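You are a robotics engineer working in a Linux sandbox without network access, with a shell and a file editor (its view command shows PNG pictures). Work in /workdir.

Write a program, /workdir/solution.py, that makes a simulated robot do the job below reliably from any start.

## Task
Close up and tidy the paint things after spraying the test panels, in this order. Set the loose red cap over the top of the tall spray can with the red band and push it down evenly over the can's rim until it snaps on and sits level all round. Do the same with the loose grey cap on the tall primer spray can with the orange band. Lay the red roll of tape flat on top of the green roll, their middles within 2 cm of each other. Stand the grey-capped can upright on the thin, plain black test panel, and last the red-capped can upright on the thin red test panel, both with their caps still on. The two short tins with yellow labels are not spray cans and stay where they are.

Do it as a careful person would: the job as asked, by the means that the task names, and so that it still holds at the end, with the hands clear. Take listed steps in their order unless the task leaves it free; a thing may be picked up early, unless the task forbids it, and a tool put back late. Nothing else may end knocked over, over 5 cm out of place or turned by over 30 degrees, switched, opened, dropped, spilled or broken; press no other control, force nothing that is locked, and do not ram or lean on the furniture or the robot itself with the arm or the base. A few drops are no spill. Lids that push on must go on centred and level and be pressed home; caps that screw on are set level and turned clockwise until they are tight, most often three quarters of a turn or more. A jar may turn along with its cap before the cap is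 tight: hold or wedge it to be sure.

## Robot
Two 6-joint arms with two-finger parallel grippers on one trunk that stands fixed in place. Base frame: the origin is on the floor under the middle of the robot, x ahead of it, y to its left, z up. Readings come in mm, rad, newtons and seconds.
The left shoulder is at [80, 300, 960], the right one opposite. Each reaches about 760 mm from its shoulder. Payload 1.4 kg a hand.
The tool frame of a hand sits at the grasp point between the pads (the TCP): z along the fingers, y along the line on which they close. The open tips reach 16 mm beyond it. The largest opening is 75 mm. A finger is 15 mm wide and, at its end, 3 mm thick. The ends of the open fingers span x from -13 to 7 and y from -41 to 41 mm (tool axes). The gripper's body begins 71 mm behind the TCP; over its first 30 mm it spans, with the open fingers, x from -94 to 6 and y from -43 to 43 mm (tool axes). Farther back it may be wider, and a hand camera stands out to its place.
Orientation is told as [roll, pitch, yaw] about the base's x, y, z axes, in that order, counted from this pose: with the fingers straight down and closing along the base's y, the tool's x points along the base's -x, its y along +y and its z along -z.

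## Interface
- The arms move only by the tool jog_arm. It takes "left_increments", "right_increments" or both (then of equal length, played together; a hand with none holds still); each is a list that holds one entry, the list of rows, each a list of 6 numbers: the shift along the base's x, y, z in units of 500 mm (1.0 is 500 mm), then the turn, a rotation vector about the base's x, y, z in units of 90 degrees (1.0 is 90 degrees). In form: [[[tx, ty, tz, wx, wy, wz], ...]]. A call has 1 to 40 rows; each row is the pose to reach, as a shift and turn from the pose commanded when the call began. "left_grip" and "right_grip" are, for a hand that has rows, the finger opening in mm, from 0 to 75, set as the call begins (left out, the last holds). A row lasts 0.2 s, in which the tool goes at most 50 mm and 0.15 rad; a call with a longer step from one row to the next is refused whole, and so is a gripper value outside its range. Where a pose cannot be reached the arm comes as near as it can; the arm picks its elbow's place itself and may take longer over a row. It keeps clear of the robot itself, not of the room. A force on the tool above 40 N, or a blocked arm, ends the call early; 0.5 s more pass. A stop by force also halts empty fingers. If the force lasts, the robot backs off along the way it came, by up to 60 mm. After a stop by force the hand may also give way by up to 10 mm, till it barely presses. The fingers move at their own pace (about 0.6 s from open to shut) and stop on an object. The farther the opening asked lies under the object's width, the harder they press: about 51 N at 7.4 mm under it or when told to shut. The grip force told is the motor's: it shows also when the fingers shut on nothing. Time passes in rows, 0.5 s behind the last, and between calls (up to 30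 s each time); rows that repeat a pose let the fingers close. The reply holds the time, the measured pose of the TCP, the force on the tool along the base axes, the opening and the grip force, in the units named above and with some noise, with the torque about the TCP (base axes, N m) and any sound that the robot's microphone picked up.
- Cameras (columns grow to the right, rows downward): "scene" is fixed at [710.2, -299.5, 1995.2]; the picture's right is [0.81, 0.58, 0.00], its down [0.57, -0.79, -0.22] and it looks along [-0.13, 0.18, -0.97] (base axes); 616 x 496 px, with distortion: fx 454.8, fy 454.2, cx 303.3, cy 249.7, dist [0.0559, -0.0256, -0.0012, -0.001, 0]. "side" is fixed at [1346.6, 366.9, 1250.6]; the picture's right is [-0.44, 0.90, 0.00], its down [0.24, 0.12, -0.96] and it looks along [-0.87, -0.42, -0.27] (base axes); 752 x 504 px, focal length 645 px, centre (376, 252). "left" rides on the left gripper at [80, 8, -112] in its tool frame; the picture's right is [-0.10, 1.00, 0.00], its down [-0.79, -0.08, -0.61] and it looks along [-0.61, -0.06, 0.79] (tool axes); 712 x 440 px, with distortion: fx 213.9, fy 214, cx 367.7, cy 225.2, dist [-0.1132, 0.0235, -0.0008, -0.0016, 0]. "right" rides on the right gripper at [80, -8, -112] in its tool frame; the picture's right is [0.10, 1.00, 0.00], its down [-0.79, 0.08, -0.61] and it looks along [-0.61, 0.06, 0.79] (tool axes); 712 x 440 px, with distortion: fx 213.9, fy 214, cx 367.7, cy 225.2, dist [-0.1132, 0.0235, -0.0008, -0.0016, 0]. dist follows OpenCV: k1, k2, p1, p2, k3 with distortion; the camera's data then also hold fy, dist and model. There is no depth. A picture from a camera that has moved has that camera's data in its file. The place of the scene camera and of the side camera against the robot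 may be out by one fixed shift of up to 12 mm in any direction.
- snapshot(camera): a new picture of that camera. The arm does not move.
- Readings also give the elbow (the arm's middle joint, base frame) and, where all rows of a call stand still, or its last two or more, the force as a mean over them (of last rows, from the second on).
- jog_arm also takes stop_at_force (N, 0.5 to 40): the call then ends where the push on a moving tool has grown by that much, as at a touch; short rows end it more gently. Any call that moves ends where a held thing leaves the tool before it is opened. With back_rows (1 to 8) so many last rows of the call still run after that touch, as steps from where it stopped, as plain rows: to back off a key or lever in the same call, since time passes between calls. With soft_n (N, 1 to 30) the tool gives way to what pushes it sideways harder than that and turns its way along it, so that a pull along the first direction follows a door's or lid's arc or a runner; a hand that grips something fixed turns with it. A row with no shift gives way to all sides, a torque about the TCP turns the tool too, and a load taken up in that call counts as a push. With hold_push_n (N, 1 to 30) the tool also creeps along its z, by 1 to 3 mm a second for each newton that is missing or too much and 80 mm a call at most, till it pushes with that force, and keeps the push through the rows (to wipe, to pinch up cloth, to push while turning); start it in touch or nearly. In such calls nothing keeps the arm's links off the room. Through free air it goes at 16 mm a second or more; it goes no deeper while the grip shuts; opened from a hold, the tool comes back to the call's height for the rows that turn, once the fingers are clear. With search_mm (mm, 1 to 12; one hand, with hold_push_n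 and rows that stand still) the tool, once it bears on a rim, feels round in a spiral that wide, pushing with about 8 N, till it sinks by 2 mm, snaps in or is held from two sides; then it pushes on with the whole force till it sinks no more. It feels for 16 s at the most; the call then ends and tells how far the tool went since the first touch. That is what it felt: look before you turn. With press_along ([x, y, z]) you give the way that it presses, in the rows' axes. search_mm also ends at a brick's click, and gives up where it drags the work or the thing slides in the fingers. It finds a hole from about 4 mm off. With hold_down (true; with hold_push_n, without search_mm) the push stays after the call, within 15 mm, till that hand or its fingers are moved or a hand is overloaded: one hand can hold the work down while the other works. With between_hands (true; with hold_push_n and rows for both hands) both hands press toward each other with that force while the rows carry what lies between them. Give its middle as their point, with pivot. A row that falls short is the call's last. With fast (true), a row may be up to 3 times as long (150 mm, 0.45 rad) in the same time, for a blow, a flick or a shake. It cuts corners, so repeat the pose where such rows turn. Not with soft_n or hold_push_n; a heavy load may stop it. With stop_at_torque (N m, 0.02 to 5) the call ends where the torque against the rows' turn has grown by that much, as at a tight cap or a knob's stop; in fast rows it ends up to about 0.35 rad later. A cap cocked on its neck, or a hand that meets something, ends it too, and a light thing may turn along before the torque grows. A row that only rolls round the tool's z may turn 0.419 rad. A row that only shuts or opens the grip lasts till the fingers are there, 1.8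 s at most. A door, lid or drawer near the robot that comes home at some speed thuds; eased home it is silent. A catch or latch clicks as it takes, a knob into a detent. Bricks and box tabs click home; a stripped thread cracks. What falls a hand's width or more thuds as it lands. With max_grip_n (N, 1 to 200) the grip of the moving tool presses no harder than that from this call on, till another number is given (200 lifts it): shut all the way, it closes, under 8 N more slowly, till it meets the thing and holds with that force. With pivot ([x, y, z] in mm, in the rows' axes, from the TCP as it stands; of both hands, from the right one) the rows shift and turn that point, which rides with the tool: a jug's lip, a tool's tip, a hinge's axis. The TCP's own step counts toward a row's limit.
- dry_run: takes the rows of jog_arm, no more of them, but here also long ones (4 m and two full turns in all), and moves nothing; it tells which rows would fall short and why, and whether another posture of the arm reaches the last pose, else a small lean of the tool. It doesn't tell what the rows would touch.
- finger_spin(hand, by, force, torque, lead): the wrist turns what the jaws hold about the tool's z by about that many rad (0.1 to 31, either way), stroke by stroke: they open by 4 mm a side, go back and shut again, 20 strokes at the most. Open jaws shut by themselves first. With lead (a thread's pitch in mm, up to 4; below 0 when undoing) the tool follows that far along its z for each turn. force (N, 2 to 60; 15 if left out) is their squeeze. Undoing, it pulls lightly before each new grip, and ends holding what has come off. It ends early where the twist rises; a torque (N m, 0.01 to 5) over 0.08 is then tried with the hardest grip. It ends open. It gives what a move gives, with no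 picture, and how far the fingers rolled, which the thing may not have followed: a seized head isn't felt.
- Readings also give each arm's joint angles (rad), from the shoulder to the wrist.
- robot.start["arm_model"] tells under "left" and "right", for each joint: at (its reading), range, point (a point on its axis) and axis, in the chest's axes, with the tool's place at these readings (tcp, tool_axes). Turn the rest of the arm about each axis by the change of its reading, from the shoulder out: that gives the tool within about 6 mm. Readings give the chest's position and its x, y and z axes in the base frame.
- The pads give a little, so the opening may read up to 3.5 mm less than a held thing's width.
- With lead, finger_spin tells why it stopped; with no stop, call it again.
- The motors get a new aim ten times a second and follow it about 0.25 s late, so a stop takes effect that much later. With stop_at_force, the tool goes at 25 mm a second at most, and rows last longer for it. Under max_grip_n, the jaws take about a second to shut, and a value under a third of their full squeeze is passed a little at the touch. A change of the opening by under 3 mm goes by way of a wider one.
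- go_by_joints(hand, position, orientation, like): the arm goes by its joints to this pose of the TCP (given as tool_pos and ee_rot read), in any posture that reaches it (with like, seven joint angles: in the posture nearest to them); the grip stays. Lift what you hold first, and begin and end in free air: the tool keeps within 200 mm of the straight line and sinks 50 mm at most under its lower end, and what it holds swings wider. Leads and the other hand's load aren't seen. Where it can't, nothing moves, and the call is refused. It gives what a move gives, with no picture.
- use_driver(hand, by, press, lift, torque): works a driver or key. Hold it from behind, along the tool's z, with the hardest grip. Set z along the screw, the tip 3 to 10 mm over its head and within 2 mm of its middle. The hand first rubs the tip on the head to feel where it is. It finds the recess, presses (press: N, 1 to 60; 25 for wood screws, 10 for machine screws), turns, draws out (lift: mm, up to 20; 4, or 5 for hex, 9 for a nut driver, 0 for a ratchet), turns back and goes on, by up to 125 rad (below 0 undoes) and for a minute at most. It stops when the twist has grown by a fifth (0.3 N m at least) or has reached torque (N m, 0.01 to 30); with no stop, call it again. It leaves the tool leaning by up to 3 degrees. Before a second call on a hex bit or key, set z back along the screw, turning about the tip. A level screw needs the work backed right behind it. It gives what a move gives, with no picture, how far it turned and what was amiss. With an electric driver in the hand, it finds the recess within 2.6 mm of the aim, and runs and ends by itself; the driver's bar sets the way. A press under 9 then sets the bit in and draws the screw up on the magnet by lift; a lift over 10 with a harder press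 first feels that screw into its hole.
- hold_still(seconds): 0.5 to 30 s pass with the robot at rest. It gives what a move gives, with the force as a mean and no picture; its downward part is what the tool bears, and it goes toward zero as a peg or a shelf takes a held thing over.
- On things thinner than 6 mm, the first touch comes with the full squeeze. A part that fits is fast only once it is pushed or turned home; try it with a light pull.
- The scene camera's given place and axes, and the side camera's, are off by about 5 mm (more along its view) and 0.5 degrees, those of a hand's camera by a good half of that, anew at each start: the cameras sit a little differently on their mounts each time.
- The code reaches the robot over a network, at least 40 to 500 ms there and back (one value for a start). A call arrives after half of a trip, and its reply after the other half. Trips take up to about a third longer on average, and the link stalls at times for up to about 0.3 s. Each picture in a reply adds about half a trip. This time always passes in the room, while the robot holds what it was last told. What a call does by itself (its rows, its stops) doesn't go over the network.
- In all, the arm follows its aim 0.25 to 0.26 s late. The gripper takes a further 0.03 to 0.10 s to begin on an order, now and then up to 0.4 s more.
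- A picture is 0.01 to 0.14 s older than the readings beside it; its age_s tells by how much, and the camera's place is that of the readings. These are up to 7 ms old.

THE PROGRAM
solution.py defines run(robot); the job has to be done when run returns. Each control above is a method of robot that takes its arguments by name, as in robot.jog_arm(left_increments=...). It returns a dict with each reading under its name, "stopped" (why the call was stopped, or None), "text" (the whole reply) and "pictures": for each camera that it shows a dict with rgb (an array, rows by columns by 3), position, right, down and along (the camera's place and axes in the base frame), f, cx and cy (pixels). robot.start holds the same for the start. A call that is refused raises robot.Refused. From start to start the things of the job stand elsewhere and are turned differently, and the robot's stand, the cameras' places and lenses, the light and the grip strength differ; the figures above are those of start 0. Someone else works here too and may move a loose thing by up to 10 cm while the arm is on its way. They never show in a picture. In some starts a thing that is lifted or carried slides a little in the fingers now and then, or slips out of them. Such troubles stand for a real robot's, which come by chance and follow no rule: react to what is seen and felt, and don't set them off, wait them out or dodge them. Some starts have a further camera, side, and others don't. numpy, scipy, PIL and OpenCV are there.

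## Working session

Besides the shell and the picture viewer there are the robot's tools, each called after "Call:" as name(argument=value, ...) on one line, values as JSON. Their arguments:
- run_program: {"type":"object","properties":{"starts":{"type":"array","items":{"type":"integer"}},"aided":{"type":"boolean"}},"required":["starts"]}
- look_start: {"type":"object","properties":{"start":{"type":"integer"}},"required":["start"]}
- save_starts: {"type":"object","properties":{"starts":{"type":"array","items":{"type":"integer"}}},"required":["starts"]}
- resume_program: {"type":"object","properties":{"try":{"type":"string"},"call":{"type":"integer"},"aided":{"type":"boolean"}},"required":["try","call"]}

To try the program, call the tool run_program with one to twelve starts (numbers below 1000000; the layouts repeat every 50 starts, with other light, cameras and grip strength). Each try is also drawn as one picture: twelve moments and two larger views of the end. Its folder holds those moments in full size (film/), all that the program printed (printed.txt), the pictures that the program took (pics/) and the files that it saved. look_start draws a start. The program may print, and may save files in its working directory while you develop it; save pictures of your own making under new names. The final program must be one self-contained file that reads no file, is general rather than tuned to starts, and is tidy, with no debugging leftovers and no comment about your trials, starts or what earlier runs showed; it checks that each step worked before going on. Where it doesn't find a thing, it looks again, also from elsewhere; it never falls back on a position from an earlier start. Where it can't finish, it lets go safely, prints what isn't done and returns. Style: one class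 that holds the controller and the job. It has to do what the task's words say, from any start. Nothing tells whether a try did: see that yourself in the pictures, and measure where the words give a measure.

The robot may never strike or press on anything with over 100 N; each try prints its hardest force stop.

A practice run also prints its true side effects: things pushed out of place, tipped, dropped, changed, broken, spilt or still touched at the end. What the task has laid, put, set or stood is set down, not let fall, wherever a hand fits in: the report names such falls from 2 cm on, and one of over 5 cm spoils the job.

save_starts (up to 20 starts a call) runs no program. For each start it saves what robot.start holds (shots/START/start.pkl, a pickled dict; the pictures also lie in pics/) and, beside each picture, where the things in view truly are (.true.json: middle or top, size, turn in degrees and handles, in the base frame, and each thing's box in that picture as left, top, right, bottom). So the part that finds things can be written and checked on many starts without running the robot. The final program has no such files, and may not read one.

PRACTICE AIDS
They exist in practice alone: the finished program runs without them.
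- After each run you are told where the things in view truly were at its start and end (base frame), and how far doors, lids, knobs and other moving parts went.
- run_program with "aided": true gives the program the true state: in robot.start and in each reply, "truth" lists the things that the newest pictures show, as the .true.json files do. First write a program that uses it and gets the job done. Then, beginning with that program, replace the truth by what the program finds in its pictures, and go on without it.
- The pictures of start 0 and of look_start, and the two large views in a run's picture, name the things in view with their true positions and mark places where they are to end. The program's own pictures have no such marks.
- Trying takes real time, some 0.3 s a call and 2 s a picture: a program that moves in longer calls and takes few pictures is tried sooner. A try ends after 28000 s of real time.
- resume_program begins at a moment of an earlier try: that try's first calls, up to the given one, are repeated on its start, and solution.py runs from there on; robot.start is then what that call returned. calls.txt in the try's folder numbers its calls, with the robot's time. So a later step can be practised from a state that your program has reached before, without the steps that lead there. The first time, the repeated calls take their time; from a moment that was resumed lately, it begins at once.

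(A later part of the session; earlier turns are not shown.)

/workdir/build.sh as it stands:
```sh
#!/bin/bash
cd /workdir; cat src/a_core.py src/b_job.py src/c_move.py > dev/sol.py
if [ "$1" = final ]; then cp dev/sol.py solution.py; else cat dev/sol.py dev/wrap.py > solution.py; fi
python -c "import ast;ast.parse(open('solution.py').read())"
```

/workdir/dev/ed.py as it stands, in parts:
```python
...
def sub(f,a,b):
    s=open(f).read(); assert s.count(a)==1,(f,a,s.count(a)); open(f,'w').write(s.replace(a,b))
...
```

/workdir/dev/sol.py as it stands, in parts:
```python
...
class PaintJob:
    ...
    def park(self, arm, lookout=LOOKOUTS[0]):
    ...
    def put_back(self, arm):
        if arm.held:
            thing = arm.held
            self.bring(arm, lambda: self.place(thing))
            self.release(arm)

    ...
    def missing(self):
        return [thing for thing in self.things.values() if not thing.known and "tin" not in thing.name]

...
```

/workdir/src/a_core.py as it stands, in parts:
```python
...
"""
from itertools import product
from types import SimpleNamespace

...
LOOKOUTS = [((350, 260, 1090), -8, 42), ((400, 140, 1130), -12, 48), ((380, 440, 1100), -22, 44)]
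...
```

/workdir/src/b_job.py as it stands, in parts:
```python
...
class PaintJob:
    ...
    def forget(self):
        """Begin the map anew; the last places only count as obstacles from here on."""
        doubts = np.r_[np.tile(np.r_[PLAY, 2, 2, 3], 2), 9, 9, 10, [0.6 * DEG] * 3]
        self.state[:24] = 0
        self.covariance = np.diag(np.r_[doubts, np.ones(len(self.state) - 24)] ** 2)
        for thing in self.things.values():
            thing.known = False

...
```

```bash
cd /workdir && cat src/b_job.py
```

```text
# ---------------------------------------------------------------- the job

class Setback(Exception):
    """A step cannot go on as planned."""


class PaintJob:
    """The controller of both arms, the map of the table, and the job's steps."""

    def __init__(self, robot):
        self.robot, self.readings = robot, dict(robot.start)
        self.things, self.whites, self.front, self.sounds = {}, {}, None, ""
        self.slots = {"left": np.arange(9), "right": np.arange(9, 18), "scene": np.arange(18, 24)}
        self.add("red cap", round_shape(CAP, own="red"), CAP_STYLE, "red can", tin="red cap's tin")
        self.add("green tape", round_shape(TAPE, own="green"))
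        self.add("red tape", round_shape(TAPE, own="red"), TAPE_STYLE, "green tape")
        self.add("red panel", panel_shape("red"))
        self.add("black panel", panel_shape("black"))
        for colour, band, panel in (("red", "red", "red panel"), ("grey", "orange", "black panel")):
            self.add(colour + " can", round_shape(BODY + DOME, band=band), CAN_STYLE, panel,
                     seat=SEAT, capped=round_shape(CAPPED, band=band, own=colour))
        self.add("grey cap", round_shape(CAP, own="grey"), CAP_STYLE, "grey can", tin="grey cap's tin")
        self.add("red cap's tin", round_shape(TIN))
        self.add("grey cap's tin", round_shape(TIN))
        # The state: joint errors and a shift for each arm, the scene camera's error, the things.
        self.state = np.zeros(24 + 3 * len(self.things))
        self.forget()
        chest = pose(square(np.array(robot.start["chest axes"]).T), robot.start["chest position"])
        self.arms = {hand: make_arm(robot.start["arm_model"][hand], chest) for hand in HANDS}
        for hand, arm in self.arms.items():
            arm.name, arm.held, arm.mount, arm.looked = hand, None, None, None
            self.read_joints(arm)
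            arm.aim, arm.load, arm.drift = forward(arm, arm.joints), 0.0, np.zeros(6)

    def add(self, name, shape, style=None, goal=None, tin=None, seat=None, capped=None):
        """Enter a thing: goal is what it is to go on, seat the height at which it bears others."""
        self.things[name] = SimpleNamespace(
            name=name, shape=shape, style=style, goal=goal, tin=tin, seat=seat or shape.height,
            capped=capped, level=0.0, known=False, grip=None,
            slots=np.arange(3) + 24 + 3 * len(self.things))

    def width(self, arm):
        return self.readings[arm.name + "_gripper_width"]

    def read_joints(self, arm):
        turn = Rotation.from_euler("xyz", self.readings[arm.name + "_ee_rot"]).as_matrix()
        told = pose(turn @ facing(0, np.pi / 2), self.readings[arm.name + "_tool_pos"])
        angles = np.array(self.readings[arm.name + "_joint angles"])[JOINTS]
        arm.joints = solve(arm, told, angles)[0]

    # ------------------------------------------------------------ the map

    def forget(self):
        """Begin the map anew; the last places only count as obstacles from here on."""
        doubts = np.r_[np.tile(np.r_[PLAY, 2, 2, 3], 2), 9, 9, 10, [0.6 * DEG] * 3]
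        self.state[:24] = 0
        self.covariance = np.diag(np.r_[doubts, np.ones(len(self.state) - 24)] ** 2)
        for thing in self.things.values():
            thing.known = False

    def saved(self):
        return (self.state.copy(), self.covariance.copy(),
                [(thing.level, thing.known) for thing in self.things.values()])

    def restore(self, state, covariance, marks):
        self.state, self.covariance = state.copy(), covariance.copy()
        for thing, (level, known) in zip(self.things.values(), marks):
            thing.level, thing.known = level, known

    def tool(self, arm, joints=None, state=None):
        """Where the tool truly is at these readings of the joints."""
        error = (self.state if state is None else state)[self.slots[arm.name]]
        joints = arm.joints if joints is None else joints
        return pose(place=error[6:]) @ forward(arm, joints + error[:6])

    def joints_for(self, arm, goal, seed, margin):
        error = self.state[self.slots[arm.name]]
        joints, miss = solve(arm, pose(place=-error[6:]) @ goal, seed + error[:6], margin)
        return joints - error[:6], miss

    def eye(self, view, state=None):
        state = self.state if state is None else state
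        if view.arm is None:
            return shifted(view.given, state[view.slots])
        return self.tool(view.arm, view.joints, state) @ view.arm.mount

    def stand(self, thing, state=None):
        x, y, yaw = (self.state if state is None else state)[thing.slots]
        return pose(rotation([0, 0, yaw]), (x, y, TABLE + thing.level))

    def place(self, thing, up=0.0):
        return self.stand(thing)[:3, 3] + [0, 0, up]

    def standing(self, *but):
        return [thing for thing in self.things.values()
                if thing.known and thing.grip is None and all(thing is not one for one in but)]

    def put_on_map(self, thing, place, level, doubt, yaw=0.0):
        slots = thing.slots
        self.state[slots] = [place[0], place[1], yaw]
        self.covariance[slots, :] = self.covariance[:, slots] = 0
        self.covariance[slots, slots] = np.square([doubt, doubt, 1e-3 if thing.shape.round else 0.1])
        thing.level = level

    def loosen(self, slots, doubt):
        self.covariance[slots, slots] += np.square(doubt)

    def expect(self, view, thing):
        """The thing's pose in the camera's frame, how that hangs on the state, and its doubt."""
        def relative(state):
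            return inv(self.eye(view, state)) @ self.stand(thing, state)

        frame, slope = relative(self.state), np.zeros((6, len(self.state)))
        for slot in (*view.slots, *thing.slots):
            nudge = 1e-3 * (np.arange(len(self.state)) == slot)
            slope[:, slot] = offset(relative(self.state + nudge), frame) / 1e-3
        return frame, slope, slope @ self.covariance @ slope.T + spread(frame, [0.4] * 3, [0.2] * 3)

    def fuse(self, view, thing, fit):
        """Iterated Kalman update with the fit of one thing."""
        before = self.state
        for _ in range(2):
            frame, slope, doubt = self.expect(view, thing)
            gain = self.covariance @ slope.T @ inv(np.eye(6) + fit.information @ doubt)
            news = offset(fit.frame, frame) + slope @ (self.state - before)
            self.state = before + gain @ (fit.information @ news + fit.pull)
        after = self.covariance - gain @ fit.information @ slope @ self.covariance
        self.covariance = (after + after.T) / 2

    # ------------------------------------------------------------ seeing

    def picture(self, camera):
        view = make_view(self.robot.snapshot(camera=camera)["pictures"][camera])
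        if camera not in self.whites:
            self.whites[camera] = table_white(view)
        if self.front is None and camera == "scene":
            self.front = table_front(view)
        develop(view, self.whites[camera])
        view.slots, view.arm, view.hand = self.slots[camera], self.arms.get(camera), []
        if view.arm:
            self.attach(view, view.arm)
        view.links = [link for arm in self.arms.values() if arm is not view.arm
                      for link in link_hulls(chain(arm, arm.joints)[1], self.tool(arm))]
        return view

    def attach(self, view, arm):
        """Tie a hand camera's view to its arm's posture and its fingers."""
        if arm.mount is None:
            arm.told = inv(view.given) @ forward(arm, arm.joints)
            fingers = locate(view, finger_shape(), arm.told, spread(arm.told, [3] * 3, [0.05] * 3))
            arm.mount = inv(fingers.frame if fingers and fingers.edges > 0.5 else arm.told)
        view.joints = arm.joints = solve(arm, view.given @ arm.told, arm.joints)[0]
        if arm.looked is not None:
            moved = abs(arm.joints - arm.looked)
            self.loosen(view.slots[:6], PLAY * 0.3 * np.minimum(1, 0.15 + moved + moved.max()))
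        arm.looked = arm.joints
        finger = np.array(FINGER_EDGE + FINGER_ROOT) + [1, self.width(arm) / 2 - 37.5, 1]
        view.hand = [(inv(arm.mount), hull(part)) for part in (finger, finger * [1, -1, 1], PALM)]

    def blockers(self, view, *but):
        """The solids that may hide things, each as its pose in the camera's frame and its hull."""
        solids = [(self.stand(thing), thing.shape.hull) for thing in self.standing(*but)
                  if thing.shape.round]
        solids += [(self.tool(arm) @ arm.held.grip, arm.held.shape.hull)
                   for arm in self.arms.values() if arm.held and all(arm.held is not one for one in but)]
        back = inv(self.eye(view))
        return [(back @ frame, planes) for frame, planes in solids + view.links] + view.hand

    def track(self, view, thing):
        """Fit a thing where the map has it, and take a good fit into the map."""
        frame, _, doubt = self.expect(view, thing)
        fit = locate(view, thing.shape, frame, doubt, self.blockers(view, thing))
        if fit:
            fit.good = fit.edges > 0.4 and fit.score > 0.6 and fit.surprise < 4.5
            if fit.good:
                self.fuse(view, thing, fit)
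        return fit

    def fits(self, thing, views):
        return list(filter(None, (self.track(view, thing) for view in views)))

    def is_gone(self, thing, views):
        self.loosen(thing.slots[:2], 1.5)
        return sum(fit.share * (fit.edges - 0.4) for fit in self.fits(thing, views)) < -0.1

    def evidence(self, thing, views):
        """How strongly the views show this very thing at its place; below 0 they speak against it."""
        fits = self.fits(thing, views)
        if max((fit.colour for fit in fits), default=0) < 0.35:
            return -1.0
        return sum(fit.share ** 2 * max(-0.25, fit.score - 0.55 - 0.1 * max(0, fit.surprise - 4))
                   for fit in fits)

    def haunts(self, thing, thorough):
        """Where to search for a thing: what to fit with it, its level, the patches and their size."""
        tin, goal = self.things.get(thing.tin), self.things.get(thing.goal)
        table = [patch for patch in product(range(self.front + 50, 850, 100), range(-600, 601, 100))
                 if np.hypot(patch[0] - 60, abs(patch[1]) - 300) < 800]
        if goal and goal.known:
            yield [thing], goal.level + goal.seat, [self.place(goal)[:2]], 50
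        if tin:
            yield [thing, tin], tin.seat, table, 100
        if thorough or not tin:
            yield [thing], 0.0, table, 100
        if thorough and self.place(thing)[0]:
            steps = product((-100, -50, 0, 50, 100), repeat=2)
            yield [thing], 0.0, [self.place(thing)[:2] + step for step in steps], 50

    def candidates(self, thing, view, parts, level, patches, size):
        """The likeliest few places (x, y, yaw) in one view that other things leave free."""
        taken = [(self.place(other)[:2], 55) for other in self.standing(*parts)
                 if other.shape.round == thing.shape.round and other.level + other.seat > level + 3
                 and level + thing.seat > other.level + 3]
        found = []
        for _, x, y, yaw in sweep(view, thing.shape, self.eye(view), TABLE + level, patches, size,
                                  self.blockers(view, *parts)):
            if len(found) < 4 and all(norm(spot - [x, y]) > gap for spot, gap in taken):
                taken.append((np.array([x, y]), 25))
                found.append((x, y, yaw))
        return found

    def find(self, thing, views, thorough):
        """Search for a thing, and map it where the evidence of all the views is best."""
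        start = best = self.saved()
        most = 0.2 if thorough else 0.4
        for (parts, level, patches, size), view in product(self.haunts(thing, thorough), views):
            for x, y, yaw in self.candidates(thing, view, parts, level, patches, size):
                evidence = []
                for part, height, doubt in zip(parts, (level, 0.0), (12, 4)):
                    self.put_on_map(part, (x, y), height, doubt, yaw)
                    part.known = True
                    evidence.append(self.evidence(part, sorted(views, key=lambda one: one is not view)))
                    x, y, _ = self.place(part)
                if evidence[0] > 0.1 and evidence[-1] > -0.2 and sum(evidence) > most:
                    most, best = sum(evidence), self.saved()
                self.restore(*start)
            if most > 0.6 and not thorough:
                break
        self.restore(*best)
        return most

    def register(self, scene, *views):
        """Find the hands' errors from the things that the scene camera shows plainly."""
        for thing in self.things.values():
            if not thing.known and not thing.capped and "tin" not in thing.name:
                self.find(thing, [scene], False)
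        marks = self.standing()
        for view in views:
            start, options = self.saved(), [(0.0, self.saved())]
            for first in marks:  # a wrong first fit misleads all that follow, so each gets its turn
                fits = [self.track(view, thing)
                        for thing in sorted(marks, key=lambda thing: thing is not first)]
                options.append((sum(fit.share * (fit.edges - 0.3) for fit in fits if fit and fit.good),
                                self.saved()))
                self.restore(*start)
            self.restore(*max(options, key=lambda option: option[0])[1])
        for thing in marks:
            thing.known = False

    def review(self):
        """Check the whole map with all the cameras. Tells whether anything has changed place."""
        self.readings.update(self.robot.hold_still(seconds=1.5))
        for arm in self.arms.values():
            self.read_joints(arm)
        views = [self.picture(camera) for camera in ("scene", *HANDS)]
        for view in views[1:]:
            self.check_grip(view)
        before = [(thing, self.place(thing)) for thing in self.standing()]
        if not before:
            self.register(*views)
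        for thing, _ in before:
            thing.known = not self.is_gone(thing, views)
        for thorough, thing in product((False, True), self.things.values()):
            if not thing.known and thing.grip is None:
                self.find(thing, views, thorough)
        return any(not thing.known or norm(self.place(thing) - place) > 8 for thing, place in before)

    def watch(self):
        """A setback if the scene camera shows that something has been moved."""
        views = [self.picture("scene")]
        if any(self.is_gone(thing, views) for thing in self.standing()) and self.review():
            raise Setback("something on the table has been moved")

    def look(self, arm, focus=None):
        """Update the map from the hand's camera. A setback if focus is not where it was."""
        view = self.picture(arm.name)
        self.check_grip(view)
        if focus:
            self.loosen(focus.slots[:2], 1.5)
        eye, lost = self.eye(view)[:3, 3], False
        for thing in sorted(self.standing(), key=lambda thing: (
                thing is not focus) * norm(self.place(thing) - eye))[:6]:
            fit = self.track(view, thing)
            lost |= thing is focus and not (fit and fit.good)
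        if lost and self.review():
            raise Setback(f"the {focus.name} is not where it was")

    def check_grip(self, view):
        """Measure how a held thing sits in the fingers. It counts as turned only on clear evidence."""
        thing, tool = view.arm.held, inv(view.arm.mount)
        if thing is None:
            return
        guess, needed, blockers = tool @ thing.grip, 0.4, self.blockers(view, thing)
        for slide, turn, lead in ((2.5, 0.1, 0.14), (5, 5, 0.03), (12, 15, 0)):
            doubt = spread(tool, (slide, 0.7, slide), (0.4, turn, 0.4), guess[:3, 3] - tool[:3, 3])
            fit = locate(view, thing.shape, guess, doubt, blockers)
            if fit and fit.edges > needed:
                thing.grip = view.arm.mount @ fit.frame
            needed = max(needed, 0.5, fit.edges + lead if fit else 0)
```

```bash
cd /workdir && cat src/c_move.py
```

```text
    # ------------------------------------------------------------ moving

    def play(self, arm, aims, **options):
        """Command these poses in turn."""
        rows = []
        for last, aim in zip([arm.aim, *aims], aims):
            step = offset(aim, last)
            count = 1 + int(max(norm(step[:3]) / 45, norm(step[3:]) / 0.13))
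            rows += [shifted(last, step * (k + 1) / count) for k in range(count)]
        for first in range(0, len(rows), 40):
            part = rows[first:first + 40]
            steps = [(offset(aim, arm.aim) / np.repeat([500, 90 * DEG], 3)).tolist() for aim in part]
            reply = self.robot.jog_arm(**{arm.name + "_increments": [steps]}, **options)
            self.readings.update(reply)
            self.sounds += reply["text"].partition("heard:")[2]
            self.read_joints(arm)
            arm.aim, why = part[-1], None
            if arm.held and self.width(arm) < 2 * arm.held.shape.radius - 20:
                thing = self.let_go(arm)
                thing.known, why = False, f"the {thing.name} has slipped out of the fingers"
            if reply["stopped"]:
                arm.load, arm.drift = arm.held.style.weight if arm.held else 0.0, np.zeros(6)
                arm.aim = aim_for(arm, arm.joints, arm.load)
            if why or reply["stopped"]:
                raise Setback(why or f"the {arm.name} arm {reply['stopped']}")

    def follow(self, arm, stations, stride=35):
        """Move the tool along straight lines, allowing for the joints' friction and the load."""
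        joints, aims = arm.joints, []
        trim = offset(arm.aim, aim_for(arm, joints, arm.load))
        trim /= max(1, norm(trim[:3]) / 35, norm(trim[3:]) / 0.06)
        arm.load = arm.held.style.weight if arm.held else 0.0
        for goal in in_steps([self.tool(arm), *stations], stride):
            step = self.joints_for(arm, goal, joints, 0.03)[0] - joints
            arm.drift, count = (arm.drift + step / 0.002).clip(-1, 1), 1 + int(abs(step).max() / 0.07)
            for _ in range(count):
                joints = joints + step / count
                aims.append(shifted(aim_for(arm, joints, arm.load), trim))
        self.play(arm, aims)
        if arm.load and (self.tool(arm) @ arm.held.grip)[2, 3] > TABLE + 18 and self.burden(arm) < 0.4:
            raise Setback(f"the {self.release(arm).name} has slid down in the fingers")

    def burden(self, arm):
        """What share of its load the hand bears, judged by how far the soft joints let it nod."""
        empty = aim_for(arm, arm.joints, 0.0)
        nod = offset(aim_for(arm, arm.joints, arm.load), empty)[3:]
        return offset(arm.aim, empty)[3:] @ nod / (nod @ nod)

    def push(self, arm, *forces):
        """Bear straight down with these forces in turn. Gives how far the tool has sunk."""
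        height = self.tool(arm)[2, 3]
        ramp = [push for start, end in zip((-arm.load, *forces), forces)
                for push in np.linspace(start, end, 3 + int(abs(end - start) / 1.8))]
        arm.load, arm.drift = -forces[-1], np.zeros(6)
        self.play(arm, [aim_for(arm, arm.joints, -push) for push in ramp])
        return height - self.tool(arm)[2, 3]

    def is_at(self, arm, goal, tolerance):
        miss = offset(goal, self.tool(arm))
        return (abs(miss[:3] @ goal[:3, 1]) < tolerance and norm(miss[:3]) < 1.7 * tolerance
                and norm(miss[3:]) < (0.5 + 0.5 * tolerance) * DEG)

    def settle(self, arm, goal, tolerance, stride=25):
        for _ in range(4):
            if self.is_at(arm, goal, tolerance):
                break
            self.follow(arm, [goal], stride)

    def home_in(self, arm, focus, goal, tolerance):
        """Look and move by turns until the tool is at goal(), which hangs on the map."""
        for _ in range(5):
            self.settle(arm, goal(), 0.7 * tolerance)
            self.look(arm, focus)
            if self.is_at(arm, goal(), tolerance):
                return
        if not self.is_at(arm, goal(), 2.5 * tolerance):
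            raise Setback(f"the {arm.name} hand cannot be lined up")

    def set_jaws(self, arm, opening):
        self.play(arm, [arm.aim] * 4, **{arm.name + "_grip": opening})

    # ------------------------------------------------------------ planning

    def room(self, arm, tools, seed, load=None, but=()):
        """Free space round the arm and its load at each of these poses; below -50 out of reach."""
        fingers = np.array(FINGER_BALLS) + [0, self.width(arm) / 2 - 37.5, 0, 0]
        balls = np.array([ball * np.array([1, side, 1, 1]) for ball in (*BODY_BALLS, *fingers)
                          for side in (1, -1)])
        if load:
            shape, grip = load
            rims = [(np.cos(angle) * shape.radius, np.sin(angle) * shape.radius, height)
                    for angle in np.arange(12) * 30 * DEG for height in (0, shape.height)]
            balls = np.vstack([balls, np.c_[carry(grip, rims), np.zeros(len(rims))]])
        things = [thing for thing in self.things.values()
                  if thing.grip is None and all(thing is not one for one in but)]
        tops = np.array([self.place(thing, thing.shape.height) for thing in things])
        radii = np.array([thing.shape.radius for thing in things])
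        joints, free = seed, np.zeros(len(tools))
        for k, tool in enumerate(tools):
            joints, miss = self.joints_for(arm, tool, joints, 0.12)
            if miss > 1:
                free[k:] = -50 - miss
                break
            points = chain(arm, joints)[1]
            centres = np.vstack([carry(tool, balls[:, :3]), np.linspace(*points[2:4], 7), points[4]])
            sizes = np.r_[balls[:, 3], [38] * 8]
            wide = norm(centres[:, None, :2] - tops[:, :2], axis=2) - radii
            over = centres[:, None, 2] - tops[:, 2]
            gaps = np.hypot(wide.clip(0), over.clip(0)) + np.maximum(wide, over).clip(None, 0)
            table = (centres[:, 2] - sizes)[:2 * len(BODY_BALLS)].min() - TABLE
            elbow = 60 * (joints[2] - arm.limits[2, 0])
            free[k] = min(40, (gaps.min(1) - sizes).min(), table, elbow)
        return free

    def best_heading(self, arm, grip, place, stations, load=None):
        """The merit and the heading that leave the hand most room at a place and on the way in."""
        but = [thing for thing in self.things.values() if norm((self.place(thing) - place)[:2]) < 30]
        bearing, options = np.arctan2(*(place - arm.points[0])[1::-1]), []
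        for aside in (0, -8, 8, -16, 16, -24, 24, -32, 32, -42, 42, -54, 54):
            tool = tool_for(grip, place, bearing + aside * DEG)
            tools = [backed(tool, *station) for station in stations] + [tool]
            room = self.room(arm, tools, arm.zero, load, but).min()
            options.append((min(room, 25) - 0.2 * abs(aside), bearing + aside * DEG))
            if room >= 25 or (aside == 0 and room < -70):
                break
        return max(options)

    def plan(self, thing, target):
        """The merit, hand, grip and heading that serve best to take a thing to its target."""
        style, start, options = thing.style, self.place(thing), [(-np.inf,) * 4]
        for arm in self.arms.values():
            far = norm(start - arm.points[0]) + norm(target - arm.points[0])
            for rank, pitch in enumerate(style.pitches):
                grip = style.grip(pitch * DEG)
                there, _ = self.best_heading(arm, grip, target, style.drop, (thing.shape, grip))
                if there > -50:
                    here, heading = self.best_heading(arm, grip, start, style.grasp)
                    options.append((min(here, there) - rank - (far - 1200) / 100, arm, grip, heading))
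                    if min(here, there) >= 22:
                        break
        return max(options, key=lambda option: option[0])

    def detours(self, arm, start, goal):
        """Poses behind and above both ends of a way, also turned to point away from the shoulder."""
        high, poses = max(start[2, 3], goal[2, 3]), []
        for end, back, rise in product((start, goal), (0, 60, 130, 220), (None, 0, 25, 60, 110, 170)):
            tool = backed(end, back, 0 if rise is None else high + rise - end[2, 3])
            reach = tool[:3, 3] - arm.points[0]
            aside = np.arctan2(reach[1], reach[0]) - heading_of(tool)
            if back == 0 or norm(reach[:2]) > 280:
                poses += [tool, shifted(tool, np.r_[0, 0, 0, 0, 0, aside])][:1 + (abs(aside) > 0.2)]
        return poses

    def travel(self, arm, goal):
        """Go to a pose by a short way that keeps clear of things, with a load low and over the table."""
        start, load = self.tool(arm), arm.held and (arm.held.shape, arm.held.grip)
        stops = np.array([start, goal, *self.detours(arm, start, goal)])
        ends = [self.room(arm, [end], arm.joints, load)[0] for end in (start, goal)]

        def lack(tools):
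            """By how much the room falls short of 22 mm, or of what there can be near an end."""
            away = norm(np.array(tools)[:, None, :3, 3] - stops[:2, :3, 3], axis=2)
            needed = (ends + (away - 30).clip(0) / 4).min(1).clip(None, 25) - 3
            return max(0, (needed - self.room(arm, tools, arm.joints, load)).max())

        places = stops[:, :3, 3]
        costs = norm(places[:, None] - places, axis=2) + 60 * abs(stops[:, None] - stops)[..., :3, :3].max((2, 3))
        if load:
            feet = (stops @ arm.held.grip)[:, :3, 3]
            costs *= 1 + (np.maximum.outer(feet[:, 2], feet[:, 2]) - TABLE) / 100
            costs += 12 * (self.front + 60 - feet[:, 0]).clip(0)
        costs += 50 + 100 * np.array([lack([stop]) for stop in stops])
        lacks = {}
        while len(lacks) < 500:  # only the legs of the cheapest way so far are checked
            before, way = dijkstra(costs, indices=0, return_predecessors=True)[1], [1]
            while way[0]:
                way.insert(0, before[way[0]])
            legs = list(zip(way, way[1:]))
            if all(leg in lacks for leg in legs):
                break
            for leg in set(legs) - set(lacks):
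                lacks[leg] = lack(in_steps(stops[list(leg)], 50))
                costs[leg] += 100 * lacks[leg]
        if max(lacks[leg] for leg in legs) > 12 or ends[1] < -5:
            raise Setback(f"the {arm.name} arm has no free way")
        if not (arm.held and arm.held.style.weight):
            return self.follow(arm, stops[way[1:]])
        for begin, end in zip(stops[way], stops[way[1:]]):  # in stages, so that a slip is soon felt
            step = offset(end, begin)
            for share in np.linspace(0, 1, 2 + int(norm(step[:3]) / 90))[1:]:
                self.follow(arm, [shifted(begin, step * share)], 25)

    def park(self, arm, lookout=LOOKOUTS[0]):
        (x, y, z), heading, pitch = lookout
        side = np.sign(arm.points[0, 1])
        goal = pose(facing(side * heading * DEG, pitch * DEG), (x, side * y, z))
        if arm.mount is None:
            self.follow(arm, [backed(self.tool(arm), 15, 105), goal])
        elif not self.is_at(arm, goal, 15):
            self.travel(arm, goal)

    # ------------------------------------------------------------ handling

    def approach(self, arm, focus, goal, stations, tolerances):
        """Go in towards goal() by way of the stations, looking at each."""
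        self.travel(arm, backed(goal(), *stations[0]))
        if not arm.held and self.width(arm) < 72:
            self.set_jaws(arm, 75)
        self.watch()
        self.look(arm, focus)
        for station, tolerance in zip(stations[1:], tolerances):
            self.home_in(arm, focus, lambda: backed(goal(), *station), tolerance)

    def pick(self, thing, target):
        """Grip a thing so that it can go to target, and lift it. Gives the arm that holds it."""
        merit, arm, grip, heading = self.plan(thing, target)
        if merit < -15:
            raise Setback(f"there is no room or reach to move the {thing.name}")
        for other in self.arms.values():
            if other is not arm:
                self.park(other)

        def goal():
            return tool_for(grip, self.place(thing), heading)

        self.approach(arm, thing, goal, thing.style.grasp, (4, 2))
        self.settle(arm, goal(), 2, 15)
        self.set_jaws(arm, 0)
        if abs(self.width(arm) - 2 * thing.shape.radius + 1) > 4:
            self.set_jaws(arm, 75)
            raise Setback(f"the fingers have missed the {thing.name}")
        miss = offset(inv(self.tool(arm)) @ goal() @ grip, grip)
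        thing.grip, arm.held = shifted(grip, miss * [1, 0, 1, 0, 1, 0]), thing  # the jaws square it
        self.follow(arm, [backed(self.tool(arm), 0, 35)], 20)
        self.look(arm)
        return arm

    def bring(self, arm, target, focus=None):
        """Carry the held thing to target(), and lower it till it is borne there."""
        thing = arm.held
        _, heading = self.best_heading(arm, thing.grip, target(), thing.style.drop,
                                       (thing.shape, thing.grip))

        def goal():
            return tool_for(thing.grip, target(), heading)

        self.approach(arm, focus, goal, thing.style.drop, (2 * thing.style.tolerance, thing.style.tolerance))
        self.follow(arm, [goal()], 7)
        self.push(arm, 2)
        if abs(offset(goal(), self.tool(arm))[2]) > 12 + 8 * thing.style.weight:
            self.follow(arm, [backed(goal(), *thing.style.drop[1])], 15)
            raise Setback(f"the {thing.name} does not come to rest where it should")

    def level_under(self, place):
        """Height above the table of what would bear a thing that is put down at this place."""
        return max([0.0] + [thing.level + thing.seat for thing in self.standing()
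                            if norm((self.place(thing) - place)[:2]) < thing.shape.radius])

    def let_go(self, arm):
        thing, place = arm.held, (self.tool(arm) @ arm.held.grip)[:3, 3]
        self.put_on_map(thing, place, self.level_under(place), 3)
        thing.grip = arm.held = None
        return thing

    def release(self, arm):
        """Take the pressure off, open the fingers and draw them back. Gives what they held."""
        self.push(arm, 0)
        thing = self.let_go(arm)
        self.set_jaws(arm, 75)
        self.follow(arm, [backed(self.tool(arm), *station) for station in thing.style.grasp[:0:-1]], 25)
        return thing

    def put_back(self, arm):
        if arm.held:
            thing = arm.held
            self.bring(arm, lambda: self.place(thing))
            self.release(arm)

    def put_down(self, arm):
        """Lower a held thing onto whatever lies under it."""
        if arm.held:
            foot = (self.tool(arm) @ arm.held.grip)[:3, 3]
            self.follow(arm, [backed(self.tool(arm), 0, TABLE + self.level_under(foot) - foot[2])], 10)
            self.push(arm, 2)
            self.release(arm)

    def reseat(self, arm):
        """Open the fingers for a moment, so that the cap settles level on the can, and grip anew."""
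        self.set_jaws(arm, 72)
        self.set_jaws(arm, 0)
        can, tool = self.things[arm.held.goal], self.tool(arm)
        arm.held.grip = inv(tool) @ pose(rotation([0, 0, heading_of(tool)]), self.place(can, can.seat + 3))

    def press_home(self, arm):
        """Press the held cap down until it snaps, and try it with a pull too light to lift the can."""
        self.sounds = ""
        for force in (18, 18, 25):
            self.push(arm, force, 0)
            if "snap" in self.sounds:
                break
            self.reseat(arm)
        if self.push(arm, -2.6) < -5:
            self.follow(arm, [backed(self.tool(arm), 0, 25)], 15)
            raise Setback(f"the {arm.held.name} has not snapped on")

    # ------------------------------------------------------------ steps

    def put_on_goal(self, thing):
        """One step of the job: put a thing on what it belongs on."""
        base = self.things[thing.goal]

        def target():
            return self.place(base, base.seat)

        if not (thing.known and base.known):
            raise Setback(f"the {(base if thing.known else thing).name} cannot be found")
        arm = next((arm for arm in self.arms.values() if arm.held is thing), None)
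        if arm is None:
            for other in self.arms.values():
                self.put_back(other)
            arm = self.pick(thing, target())
        self.bring(arm, target, base if base.shape.round else None)
        if base.capped:
            self.press_home(arm)
        self.release(arm)
        if base.capped:
            del self.things[thing.name]
            thing, base.shape, base.seat = base, base.capped, base.capped.height
        self.look(arm, thing)

    def is_done(self, thing):
        base = self.things[thing.goal]
        return (not base.capped and thing.grip is None
                and norm(self.place(thing) - self.place(base, base.seat)) < 11)

    def to_do(self):
        """The things that are not yet in place, in the order of the job; a fitted cap is its can's."""
        order = ("red cap", "grey cap", "red tape", "grey can", "red can")
        things = [self.things[name] for name in order if name in self.things]
        return [thing for thing in things if not self.is_done(thing)]

    def missing(self):
        return [thing for thing in self.things.values() if not thing.known and "tin" not in thing.name]

    def survey(self, lookouts):
        """Bring the map up to date, looking from one lookout after the other for what is missing."""
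        for lookout in lookouts:
            if lookout:
                for arm in self.arms.values():
                    self.put_back(arm)
                    self.park(arm, lookout)
                if len(self.missing()) > 2:
                    self.forget()
            self.review()
            if not self.missing():
                return

    def run(self):
        lookouts = LOOKOUTS
        for _ in range(10):
            try:
                self.survey(lookouts)
                if not self.to_do():
                    return print("Both cans are capped and on their panels; the tapes are stacked.")
                for thing in self.to_do():
                    self.put_on_goal(thing)
                lookouts = LOOKOUTS
            except (Setback, self.robot.Refused) as why:
                print(f"Setback: {why}.")
                lookouts = [None] + LOOKOUTS
        self.give_up()

    def give_up(self):
        for arm in self.arms.values():
            for action in (self.put_back, self.put_down, self.park):
                try:
                    action(arm)
                except (Setback, self.robot.Refused) as why:
                    print(f"Setback: {why}.")
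        for thing in self.to_do():
            print(f"Not done: the {thing.name} is not on the {thing.goal}.")


def run(robot):
    PaintJob(robot).run()
```

```bash
cd /workdir && cat dev/wrap.py && cat dev/sv3.py && cat dev/lg.sh && cat dev/ed.py && ls dev runs | head -150
```

```text
# ---- development only
import pickle as _pk, time as _time, builtins as _bi, traceback as _tb
np.set_printoptions(precision=1,suppress=True,linewidth=220)
class _Proxy:
    def __init__(s,r,log): s.r=r; s.start=r.start; s.Refused=r.Refused; s.log=log; s.calls=[('start',{},r.start)]; s.truth=r.start.get('truth'); s.t=0; s.npic=0
    def __getattr__(s,n):
        def f(**k):
            rep=getattr(s.r,n)(**k); s.calls.append((n,k,rep)); s.t=rep.get('t',s.t)
            if n=='snapshot': s.truth=rep.get('truth'); s.npic+=1
            else:
                x=[l for l in rep['text'].split('\n') if not l.startswith(('left','right','chest','t:'))]
                if x: s.log('   TEXT',x)
            return rep
        return f
_KIND={'cap':'lid','can':'spray can','tape':'insulating tape','panel':'paint test panel','tin':'small wax polish tin'}
_HOOK=None
def _dev(robot,out='log.txt',save=True):
    fo=open(out,'w')
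    def log(*a): _bi.print('%3d %5.0f'%(len(px.calls)-1,px.t),*a,file=fo); fo.flush()
    px=_Proxy(robot,log); j=PaintJob(px); depth=[0]; frames=[]
    global print
    print=lambda *a:(log('SAY',*a),_bi.print(int(px.t),*a))
    def true(t,p):
        c=[o for o in px.truth or [] if o['name']==_KIND[t.name.split()[-1]]]
        if not c: return None
        o=min(c,key=lambda o:norm(np.array(o['centre'])-p)); return o if norm(np.array(o['centre'])[:2]-p[:2])<60 else None
    def wrap(n,post):
        if not hasattr(j,n): return
        f=getattr(j,n)
        def g(*a,**k):
            if n in('find','register'): depth[0]+=1
            t0=_time.process_time()
            try: r=f(*a,**k)
            finally:
                if n in('find','register'): depth[0]-=1
            j._dt=_time.process_time()-t0
            post(r,*a,**k); return r
        setattr(j,n,g)
    def p_pic(v,c):
        v.dev=dict(call=len(px.calls)-1,fits=[]); frames.append(v.dev); v.cam=c
        if v.arm: log('PIC',c,'tool',j.tool(v.arm)[:3,3],'pitch %.1f'%(-np.arcsin(j.tool(v.arm)[2,2])/DEG),'dq',j.state[v.slots[:6]]/DEG,'w',j.width(v.arm))
        else: log('PIC',c)
    def p_track(fit,v,t):
        if fit and not depth[0]:
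            o=true(t,j.place(t,t.shape.height/2)); v.dev['fits'].append((t.name,t.shape.height,fit.frame,fit.good))
            log('     %-14s %s %s e%.2f c%.2f s%.1f h%.1f'%(t.name,v.cam[0],'ok' if fit.good else '--',fit.edges,fit.colour,fit.surprise,fit.share),'err',None if o is None else (j.place(t)[:2]-o['centre'][:2]), '' if o is None or o['tilt']<1 else 'TILT %s'%o['tilt'])
    def p_grip(_,v):
        arm=v.arm; t=arm.held
        if t is None: return
        fr=inv(arm.mount)@t.grip; m=render(v,t.shape,fr,j.blockers(v,t),2.5); fit=m and SimpleNamespace(frame=fr,edges=rate(v,m,np.zeros((1,6)),1.0)[0][0],colour=rate(v,m,np.zeros((1,6)),1.0)[1][0],surprise=0,share=m.share)
        P=j.tool(arm)@t.grip; hh={'cap':25.75,'can':89.5,'tape':9.5}[t.name.split()[-1]]; c=carry(P,[0,0,hh]); o=true(t,c)
        if fit: v.dev['fits'].append((t.name,t.shape.height,fit.frame,True))
        log('     HELD',t.name,'e%.2f c%.2f s%.1f h%.1f'%(fit.edges,fit.colour,fit.surprise,fit.share) if fit else None,'grip',carry(t.grip,[0,0,hh]),t.grip[:3,2]/DEG,'tilt',P[:2,2]/DEG,'err',None if o is None else (c-o['centre'],o['tilt']))
    def p_search(r,t,views,*a,**k):
        o=true(t,j.place(t,t.shape.height/2)); log('FIND',t.name,t.known,'%.2f'%(r or 0),j.place(t),None if o is None else j.place(t)[:2]-o['centre'][:2],'cpu %.1f'%j._dt)
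    def p_follow(r,arm,st,*a,**k):
        e=offset(j.tool(arm),st[-1]); log('  move',arm.name[0],len(st),st[-1][:3,3],'miss',e[:3],e[3:]/DEG,'bur %.2f'%j.burden(arm) if arm.load else '','trim',offset(arm.aim,aim_for(arm,arm.joints,arm.load))*[1,1,1,1000,1000,1000])
    wrap('picture',p_pic); wrap('track',p_track); wrap('check_grip',p_grip); wrap('find',p_search); wrap('follow',p_follow)
    wrap('plan',lambda r,t,*a:log('PLAN',t.name,'%.1f'%r[0],*([r[1].name,'pitch %.0f'%(-np.arcsin(inv(r[2])[2,2])/DEG),'heading %.0f'%(r[3]/DEG)] if r[0]>-1e9 else []),'cpu %.1f'%j._dt))
    wrap('travel',lambda r,*a,**k:log('TRAVEL','cpu %.1f'%j._dt))
    wrap('push',lambda r,arm,*f:log('PUSH',f,'%.1f'%r,j.tool(arm)[:3,3]))
    wrap('register',lambda r,*a:log('REGISTER',j.state[:6]/DEG,j.state[9:15]/DEG,'cpu %.1f'%j._dt))
    wrap('review',lambda r,*a:log('REVIEW',r))
    wrap('is_gone',lambda r,t,v:r and log('GONE',t.name,len(v)))
    wrap('set_jaws',lambda r,arm,o:log('JAWS',o,j.width(arm),j.tool(arm)[:3,3]))
    if _HOOK: _HOOK(j,px,log)
    t0=_time.process_time()
    try: j.run()
    except Exception: log(_tb.format_exc()); raise
    finally:
        log('END cpu',_time.process_time()-t0,'pics',px.npic); fo.close()
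        if save:
            for n,k,r in px.calls:
                for p in r.get('pictures',{}).values(): p['rgb']=cv2.imencode('.png',np.ascontiguousarray(p['rgb']))[1]
            _pk.dump((px.calls,frames),open('log.pkl','wb'))
def run(robot): _dev(robot)
"""offline review on logs"""
import sys; sys.path.insert(0,'dev')
from sv import *
Fake.hold_still=lambda s,seconds:{}
def one(d):
    fk=Fake(d); j=PaintJob(fk); t0=time.process_time(); f=j.find; M={}
    def g(t,v,l): M[t.name]=f(t,v,l)
    j.find=g; j.review(); out=d[5:]
    E={t.name:j.place(t)[:2]-fk.T[t.name.replace(" cap's","")]['centre'][:2] for t in j.things.values()}
    m=np.median(list(E.values()),0)
    for t in j.things.values(): out+=' |%s %.2f %2.0f L%.0f'%('' if t.known else 'MISS',M.get(t.name,0),norm(E[t.name]-m),t.level)
    return out+' front%.0f'%(j.front-fk.T['red tin']['centre'][0])+' cpu%.0f'%(time.process_time()-t0)
if __name__=='__main__':
    from multiprocessing import Pool
    for o in Pool(2).imap(one,sys.argv[1:] or DIRS()): print(o)
#!/bin/bash
# lg.sh rundir from to [pattern]
awk -v a=$2 -v b=$3 '$1>=a && $1<=b' runs/$1/log.txt | grep -E "${4:-move|PIC|SAY|TEXT|PUSH|JAWS|PLAN|TRAVEL|FIND|GONE|REVIEW|HELD}" | sed 's/ trim.*//; s/ dq.*//; s/  */ /g' | cut -c1-200
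A,B,C,W='src/a_core.py','src/b_job.py','src/c_move.py','dev/wrap.py'
def sub(f,a,b):
    s=open(f).read(); assert s.count(a)==1,(f,a,s.count(a)); open(f,'w').write(s.replace(a,b))
def between(f,a,b,new):
    s=open(f).read(); i=s.index(a); k=s.index(b,i+1) if b else len(s); open(f,'w').write(s[:i]+new+s[k:])
dev:
am.py
base.py
blk.py
caps.py
e1.py
e2.py
e3.py
e4.py
e5.py
e6.py
e7.py
e8.py
ed.py
fing.py
fing2.py
fit0.py
fits.pkl
fv.pkl
h_tilt.py
held.pkl
held.py
kin.py
lg.sh
mont.py
ov.py
parts.pkl
play.py
prof.py
showfit.py
sol.py
stiff.py
sv.py
sv2.py
sv3.py
sv4.py
t1.py
t10.py
t11.py
t12.py
t2.py
t3.py
t4.py
t5.py
t6.py
t7.py
t8.py
t9.py
viz.py
wrap.py

runs:
003_start1
004_start1
005_start1
006_start1
007_start1
008_start0
008_start2
008_start3
008_start5
008_start7
008_start9
009_start53
009_start58
009_start63
009_start67
009_start68
009_start75
009_start76
009_start77
009_start80
009_start82
009_start86
009_start89
010_start1
010_start4
011_start0
011_start2
012_start0
012_start1
012_start3
012_start4
012_start5
012_start6
012_start7
012_start8
013_start1
014_start1
014_start6
015_start1
015_start10
015_start11
015_start3
015_start7
015_start9
016_start7
017_start7
018_start7
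019_start3
020_start1
020_start11
020_start4
021_start12
021_start13
021_start14
021_start15
021_start16
021_start17
021_start18
021_start19
021_start20
021_start21
021_start3
021_start7
```

```bash
cd /workdir && grep -n "SAY" runs/021_start18/log.txt; awk '$2>=175 && $2<=215' runs/021_start18/log.txt | sed 's/ trim.*//; s/ dq.*//; s/  */ /g' | cut -c1-170 | tail -80
```

```text
233: 82   199 SAY Setback: the red tape is not where it was.
503:178   394 SAY Both cans are capped and on their panels; the tapes are stacked.
 71 184 red tape r ok e0.87 c0.97 s0.6 h1.0 err [-6.4 0.5] 
 71 184 grey cap's tin r ok e0.65 c0.55 s0.9 h1.0 err [-5.5 1.4] 
 71 184 black panel r ok e0.76 c0.95 s0.4 h1.0 err [-6. 1.] 
 72 189 move r 1 [ 639.4 -297.2 924.8] miss [-2.2 1.3 -1.3] [0.1 0.3 0.1] 
 73 189 PIC right tool [ 637.3 -296.1 923.5] pitch 50.2
 73 189 red tape r ok e0.85 c0.96 s0.2 h1.0 err [-5.9 1.3] 
 73 189 green tape r ok e0.91 c0.89 s1.1 h0.1 err [-5.7 1.1] 
 73 189 grey cap's tin r ok e0.57 c0.52 s0.5 h1.0 err [-5.6 1.3] 
 73 189 black panel r ok e0.75 c0.92 s0.6 h1.0 err [-6. 1.1] 
 74 191 move r 1 [ 650.2 -298.6 893.8] miss [ 1.9 -0.5 3.1] [-0. -0.5 -0.1] 
 75 193 move r 1 [ 650.2 -298.6 893.8] miss [-0.7 -0.6 -5.2] [ 0. 0.1 -0.1] 
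 76 194 move r 1 [ 650.2 -298.6 893.8] miss [-0.2 0.2 2.9] [-0.1 0.1 0.1] 
 77 196 move r 1 [ 650.2 -298.6 893.8] miss [ 0.3 0.4 -0.1] [ 0. -0.1 0.1] 
 78 196 PIC right tool [ 650.5 -299. 894.2] pitch 50.0
 78 196 red tape r -- e0.02 c0.04 s0.3 h1.0 err None 
 78 196 green tape r ok e0.88 c0.90 s1.1 h0.2 err [-5.8 1.6] 
 78 196 grey cap's tin r -- e0.43 c0.51 s0.9 h1.0 err [-5.6 1.3] 
 78 196 black panel r ok e0.81 c0.79 s0.8 h1.0 err [-5.8 1.1] 
 80 199 PIC scene
 81 199 PIC left tool [ 346.9 260.9 1094.2] pitch 41.2
 82 199 PIC right tool [ 650.7 -299.5 893.6] pitch 49.9
 82 199 green tape l ok e0.59 c0.86 s0.6 h1.0 err [-5.8 1.5] 
 82 199 green tape r ok e0.86 c0.90 s0.5 h0.2 err [-6. 1.8] 
 82 199 red tape l -- e0.01 c0.21 s1.1 h0.7 err None 
 82 199 red tape r -- e0.01 c0.04 s0.3 h1.0 err None 
 82 199 GONE red tape 3
 82 199 red panel s ok e0.94 c0.98 s0.1 h1.0 err [-6.8 -0.1] 
 82 199 red panel l ok e0.85 c0.96 s0.8 h1.0 err [-6.5 -0.4] 
 82 199 black panel s ok e0.73 c0.95 s0.1 h0.5 err [-5.9 1.1] 
 82 199 black panel r ok e0.81 c0.60 s0.6 h1.0 err [-5.7 1.1] 
 82 199 red can s ok e0.81 c0.98 s0.7 h1.0 err [-4.1 0.6] 
 82 199 red can l ok e0.61 c0.96 s0.8 h1.0 err [-4.4 0.4] 
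 82 199 grey can s ok e0.74 c0.98 s0.5 h1.0 err [-5.2 -1.4] 
 82 199 grey can l ok e0.65 c0.98 s1.5 h1.0 err [-5. -0.6] 
 82 199 red cap's tin s ok e0.71 c0.50 s0.2 h1.0 err [-6.6 -1.4] 
 82 199 red cap's tin l ok e0.67 c0.86 s1.7 h1.0 err [-6.7 -0.9] 
 82 199 grey cap's tin s ok e0.64 c0.37 s0.7 h1.0 err [-4.6 1.9] 
 82 199 grey cap's tin l ok e0.61 c0.72 s1.7 h1.0 err [-5.1 1.5] 
 82 199 grey cap's tin r -- e0.45 c0.50 s0.7 h1.0 err [-5.1 1.5] 
 82 199 FIND red tape True 1.15 [ 600.7 -243.4 850. ] [-5.3 0.6] cpu 1.6
 82 199 REVIEW True
 82 199 SAY Setback: the red tape is not where it was.
 84 207 PIC scene
 85 207 PIC left tool [ 347.7 261.3 1097.3] pitch 40.5
 86 207 PIC right tool [ 650.8 -300.2 893.4] pitch 49.9
 86 207 green tape l ok e0.64 c0.86 s0.3 h0.7 err [-5.3 1.5] 
 86 207 green tape r ok e0.87 c0.90 s0.8 h0.2 err [-5.8 1.5] 
 86 207 red tape s ok e0.93 c0.95 s0.2 h0.7 err [-5.5 0.3] 
 86 207 red tape l ok e0.65 c0.91 s0.3 h1.0 err [-5.5 0.3] 
 86 207 red tape r ok e0.83 c0.97 s1.0 h1.0 err [-5.3 0.5] 
 86 207 red panel s ok e0.94 c0.98 s0.2 h1.0 err [-6.4 -0.2] 
 86 207 red panel l ok e0.85 c0.96 s0.4 h1.0 err [-6.4 -0.3] 
 86 207 black panel s ok e0.73 c0.95 s0.1 h0.5 err [-5.9 1. ] 
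 86 207 black panel r ok e0.79 c0.78 s0.5 h1.0 err [-5.7 0.8] 
 86 207 red can s ok e0.79 c0.98 s0.7 h1.0 err [-4. 0.6] 
 86 207 red can l ok e0.62 c0.96 s0.9 h1.0 err [-4.3 0.2] 
 86 207 grey can s ok e0.74 c0.98 s0.6 h1.0 err [-5. -1.2] 
 86 207 grey can l ok e0.66 c0.98 s1.3 h1.0 err [-5. -0.7] 
 86 207 red cap's tin s ok e0.70 c0.50 s0.5 h1.0 err [-6.6 -1.3] 
 86 207 red cap's tin l ok e0.69 c0.86 s1.6 h1.0 err [-6.7 -0.8] 
 86 207 grey cap's tin s ok e0.64 c0.37 s0.5 h1.0 err [-4.5 1.8] 
 86 207 grey cap's tin l ok e0.62 c0.71 s1.9 h1.0 err [-5.1 1.3] 
 86 207 grey cap's tin r ok e0.53 c0.50 s0.8 h0.8 err [-5.3 1.3] 
 86 207 REVIEW False
 86 207 PLAN red tape 24.7 right pitch 65 heading 14 cpu 0.2
 87 215 move r 1 [ 567.2 -251.7 970.5] miss [ 1.1 -1.5 -2.2] [ 0.2 0.1 -0.5] 
 87 215 TRAVEL cpu 0.5
 88 215 PIC scene
 88 215 red panel s ok e0.94 c0.98 s0.2 h1.0 err [-6.3 -0.2] 
 88 215 black panel s ok e0.75 c0.97 s0.1 h0.7 err [-6.3 1.1] 
 88 215 red can s ok e0.81 c0.98 s0.7 h1.0 err [-4.1 0.6] 
 88 215 grey can s ok e0.74 c0.98 s0.6 h1.0 err [-5.1 -1.2] 
 88 215 red cap's tin s ok e0.70 c0.50 s0.4 h1.0 err [-6.6 -1.3] 
 88 215 grey cap's tin s ok e0.61 c0.37 s0.6 h1.0 err [-4.7 1.9] 
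 89 215 PIC right tool [ 568.4 -253.2 968.3] pitch 65.1
 89 215 red tape r ok e0.86 c0.97 s1.0 h1.0 err [-5.6 2. ] 
 89 215 green tape r ok e0.90 c0.76 s0.5 h0.8 err [-5.5 2.1] 
 89 215 grey cap's tin r ok e0.70 c0.69 s1.4 h0.8 err [-4.8 2. ] 
 89 215 black panel r ok e0.70 c0.96 s1.2 h1.0 err [-6.2 1.3] 
 89 215 grey can r ok e0.52 c0.94 s0.9 h1.0 err [-5.1 -0.8] 
```

```bash
cd /workdir && PYTHONPATH=dev python - <<'E'
from ed import *
sub(A,"from itertools import product\n","from contextlib import suppress\nfrom itertools import product\n")
sub(C,"""                    self.put_back(arm)
                    self.park(arm, lookout)
                if len(self.missing()) > 2:
                    self.forget()
""","""                    self.put_back(arm)
                    with suppress(Setback):
                        self.park(arm, lookout)
                if len(self.missing()) > (0 if lookout is LOOKOUTS[0] else 2):
                    self.forget()
""")
E
./build.sh && echo ok
```

```text
ok
```

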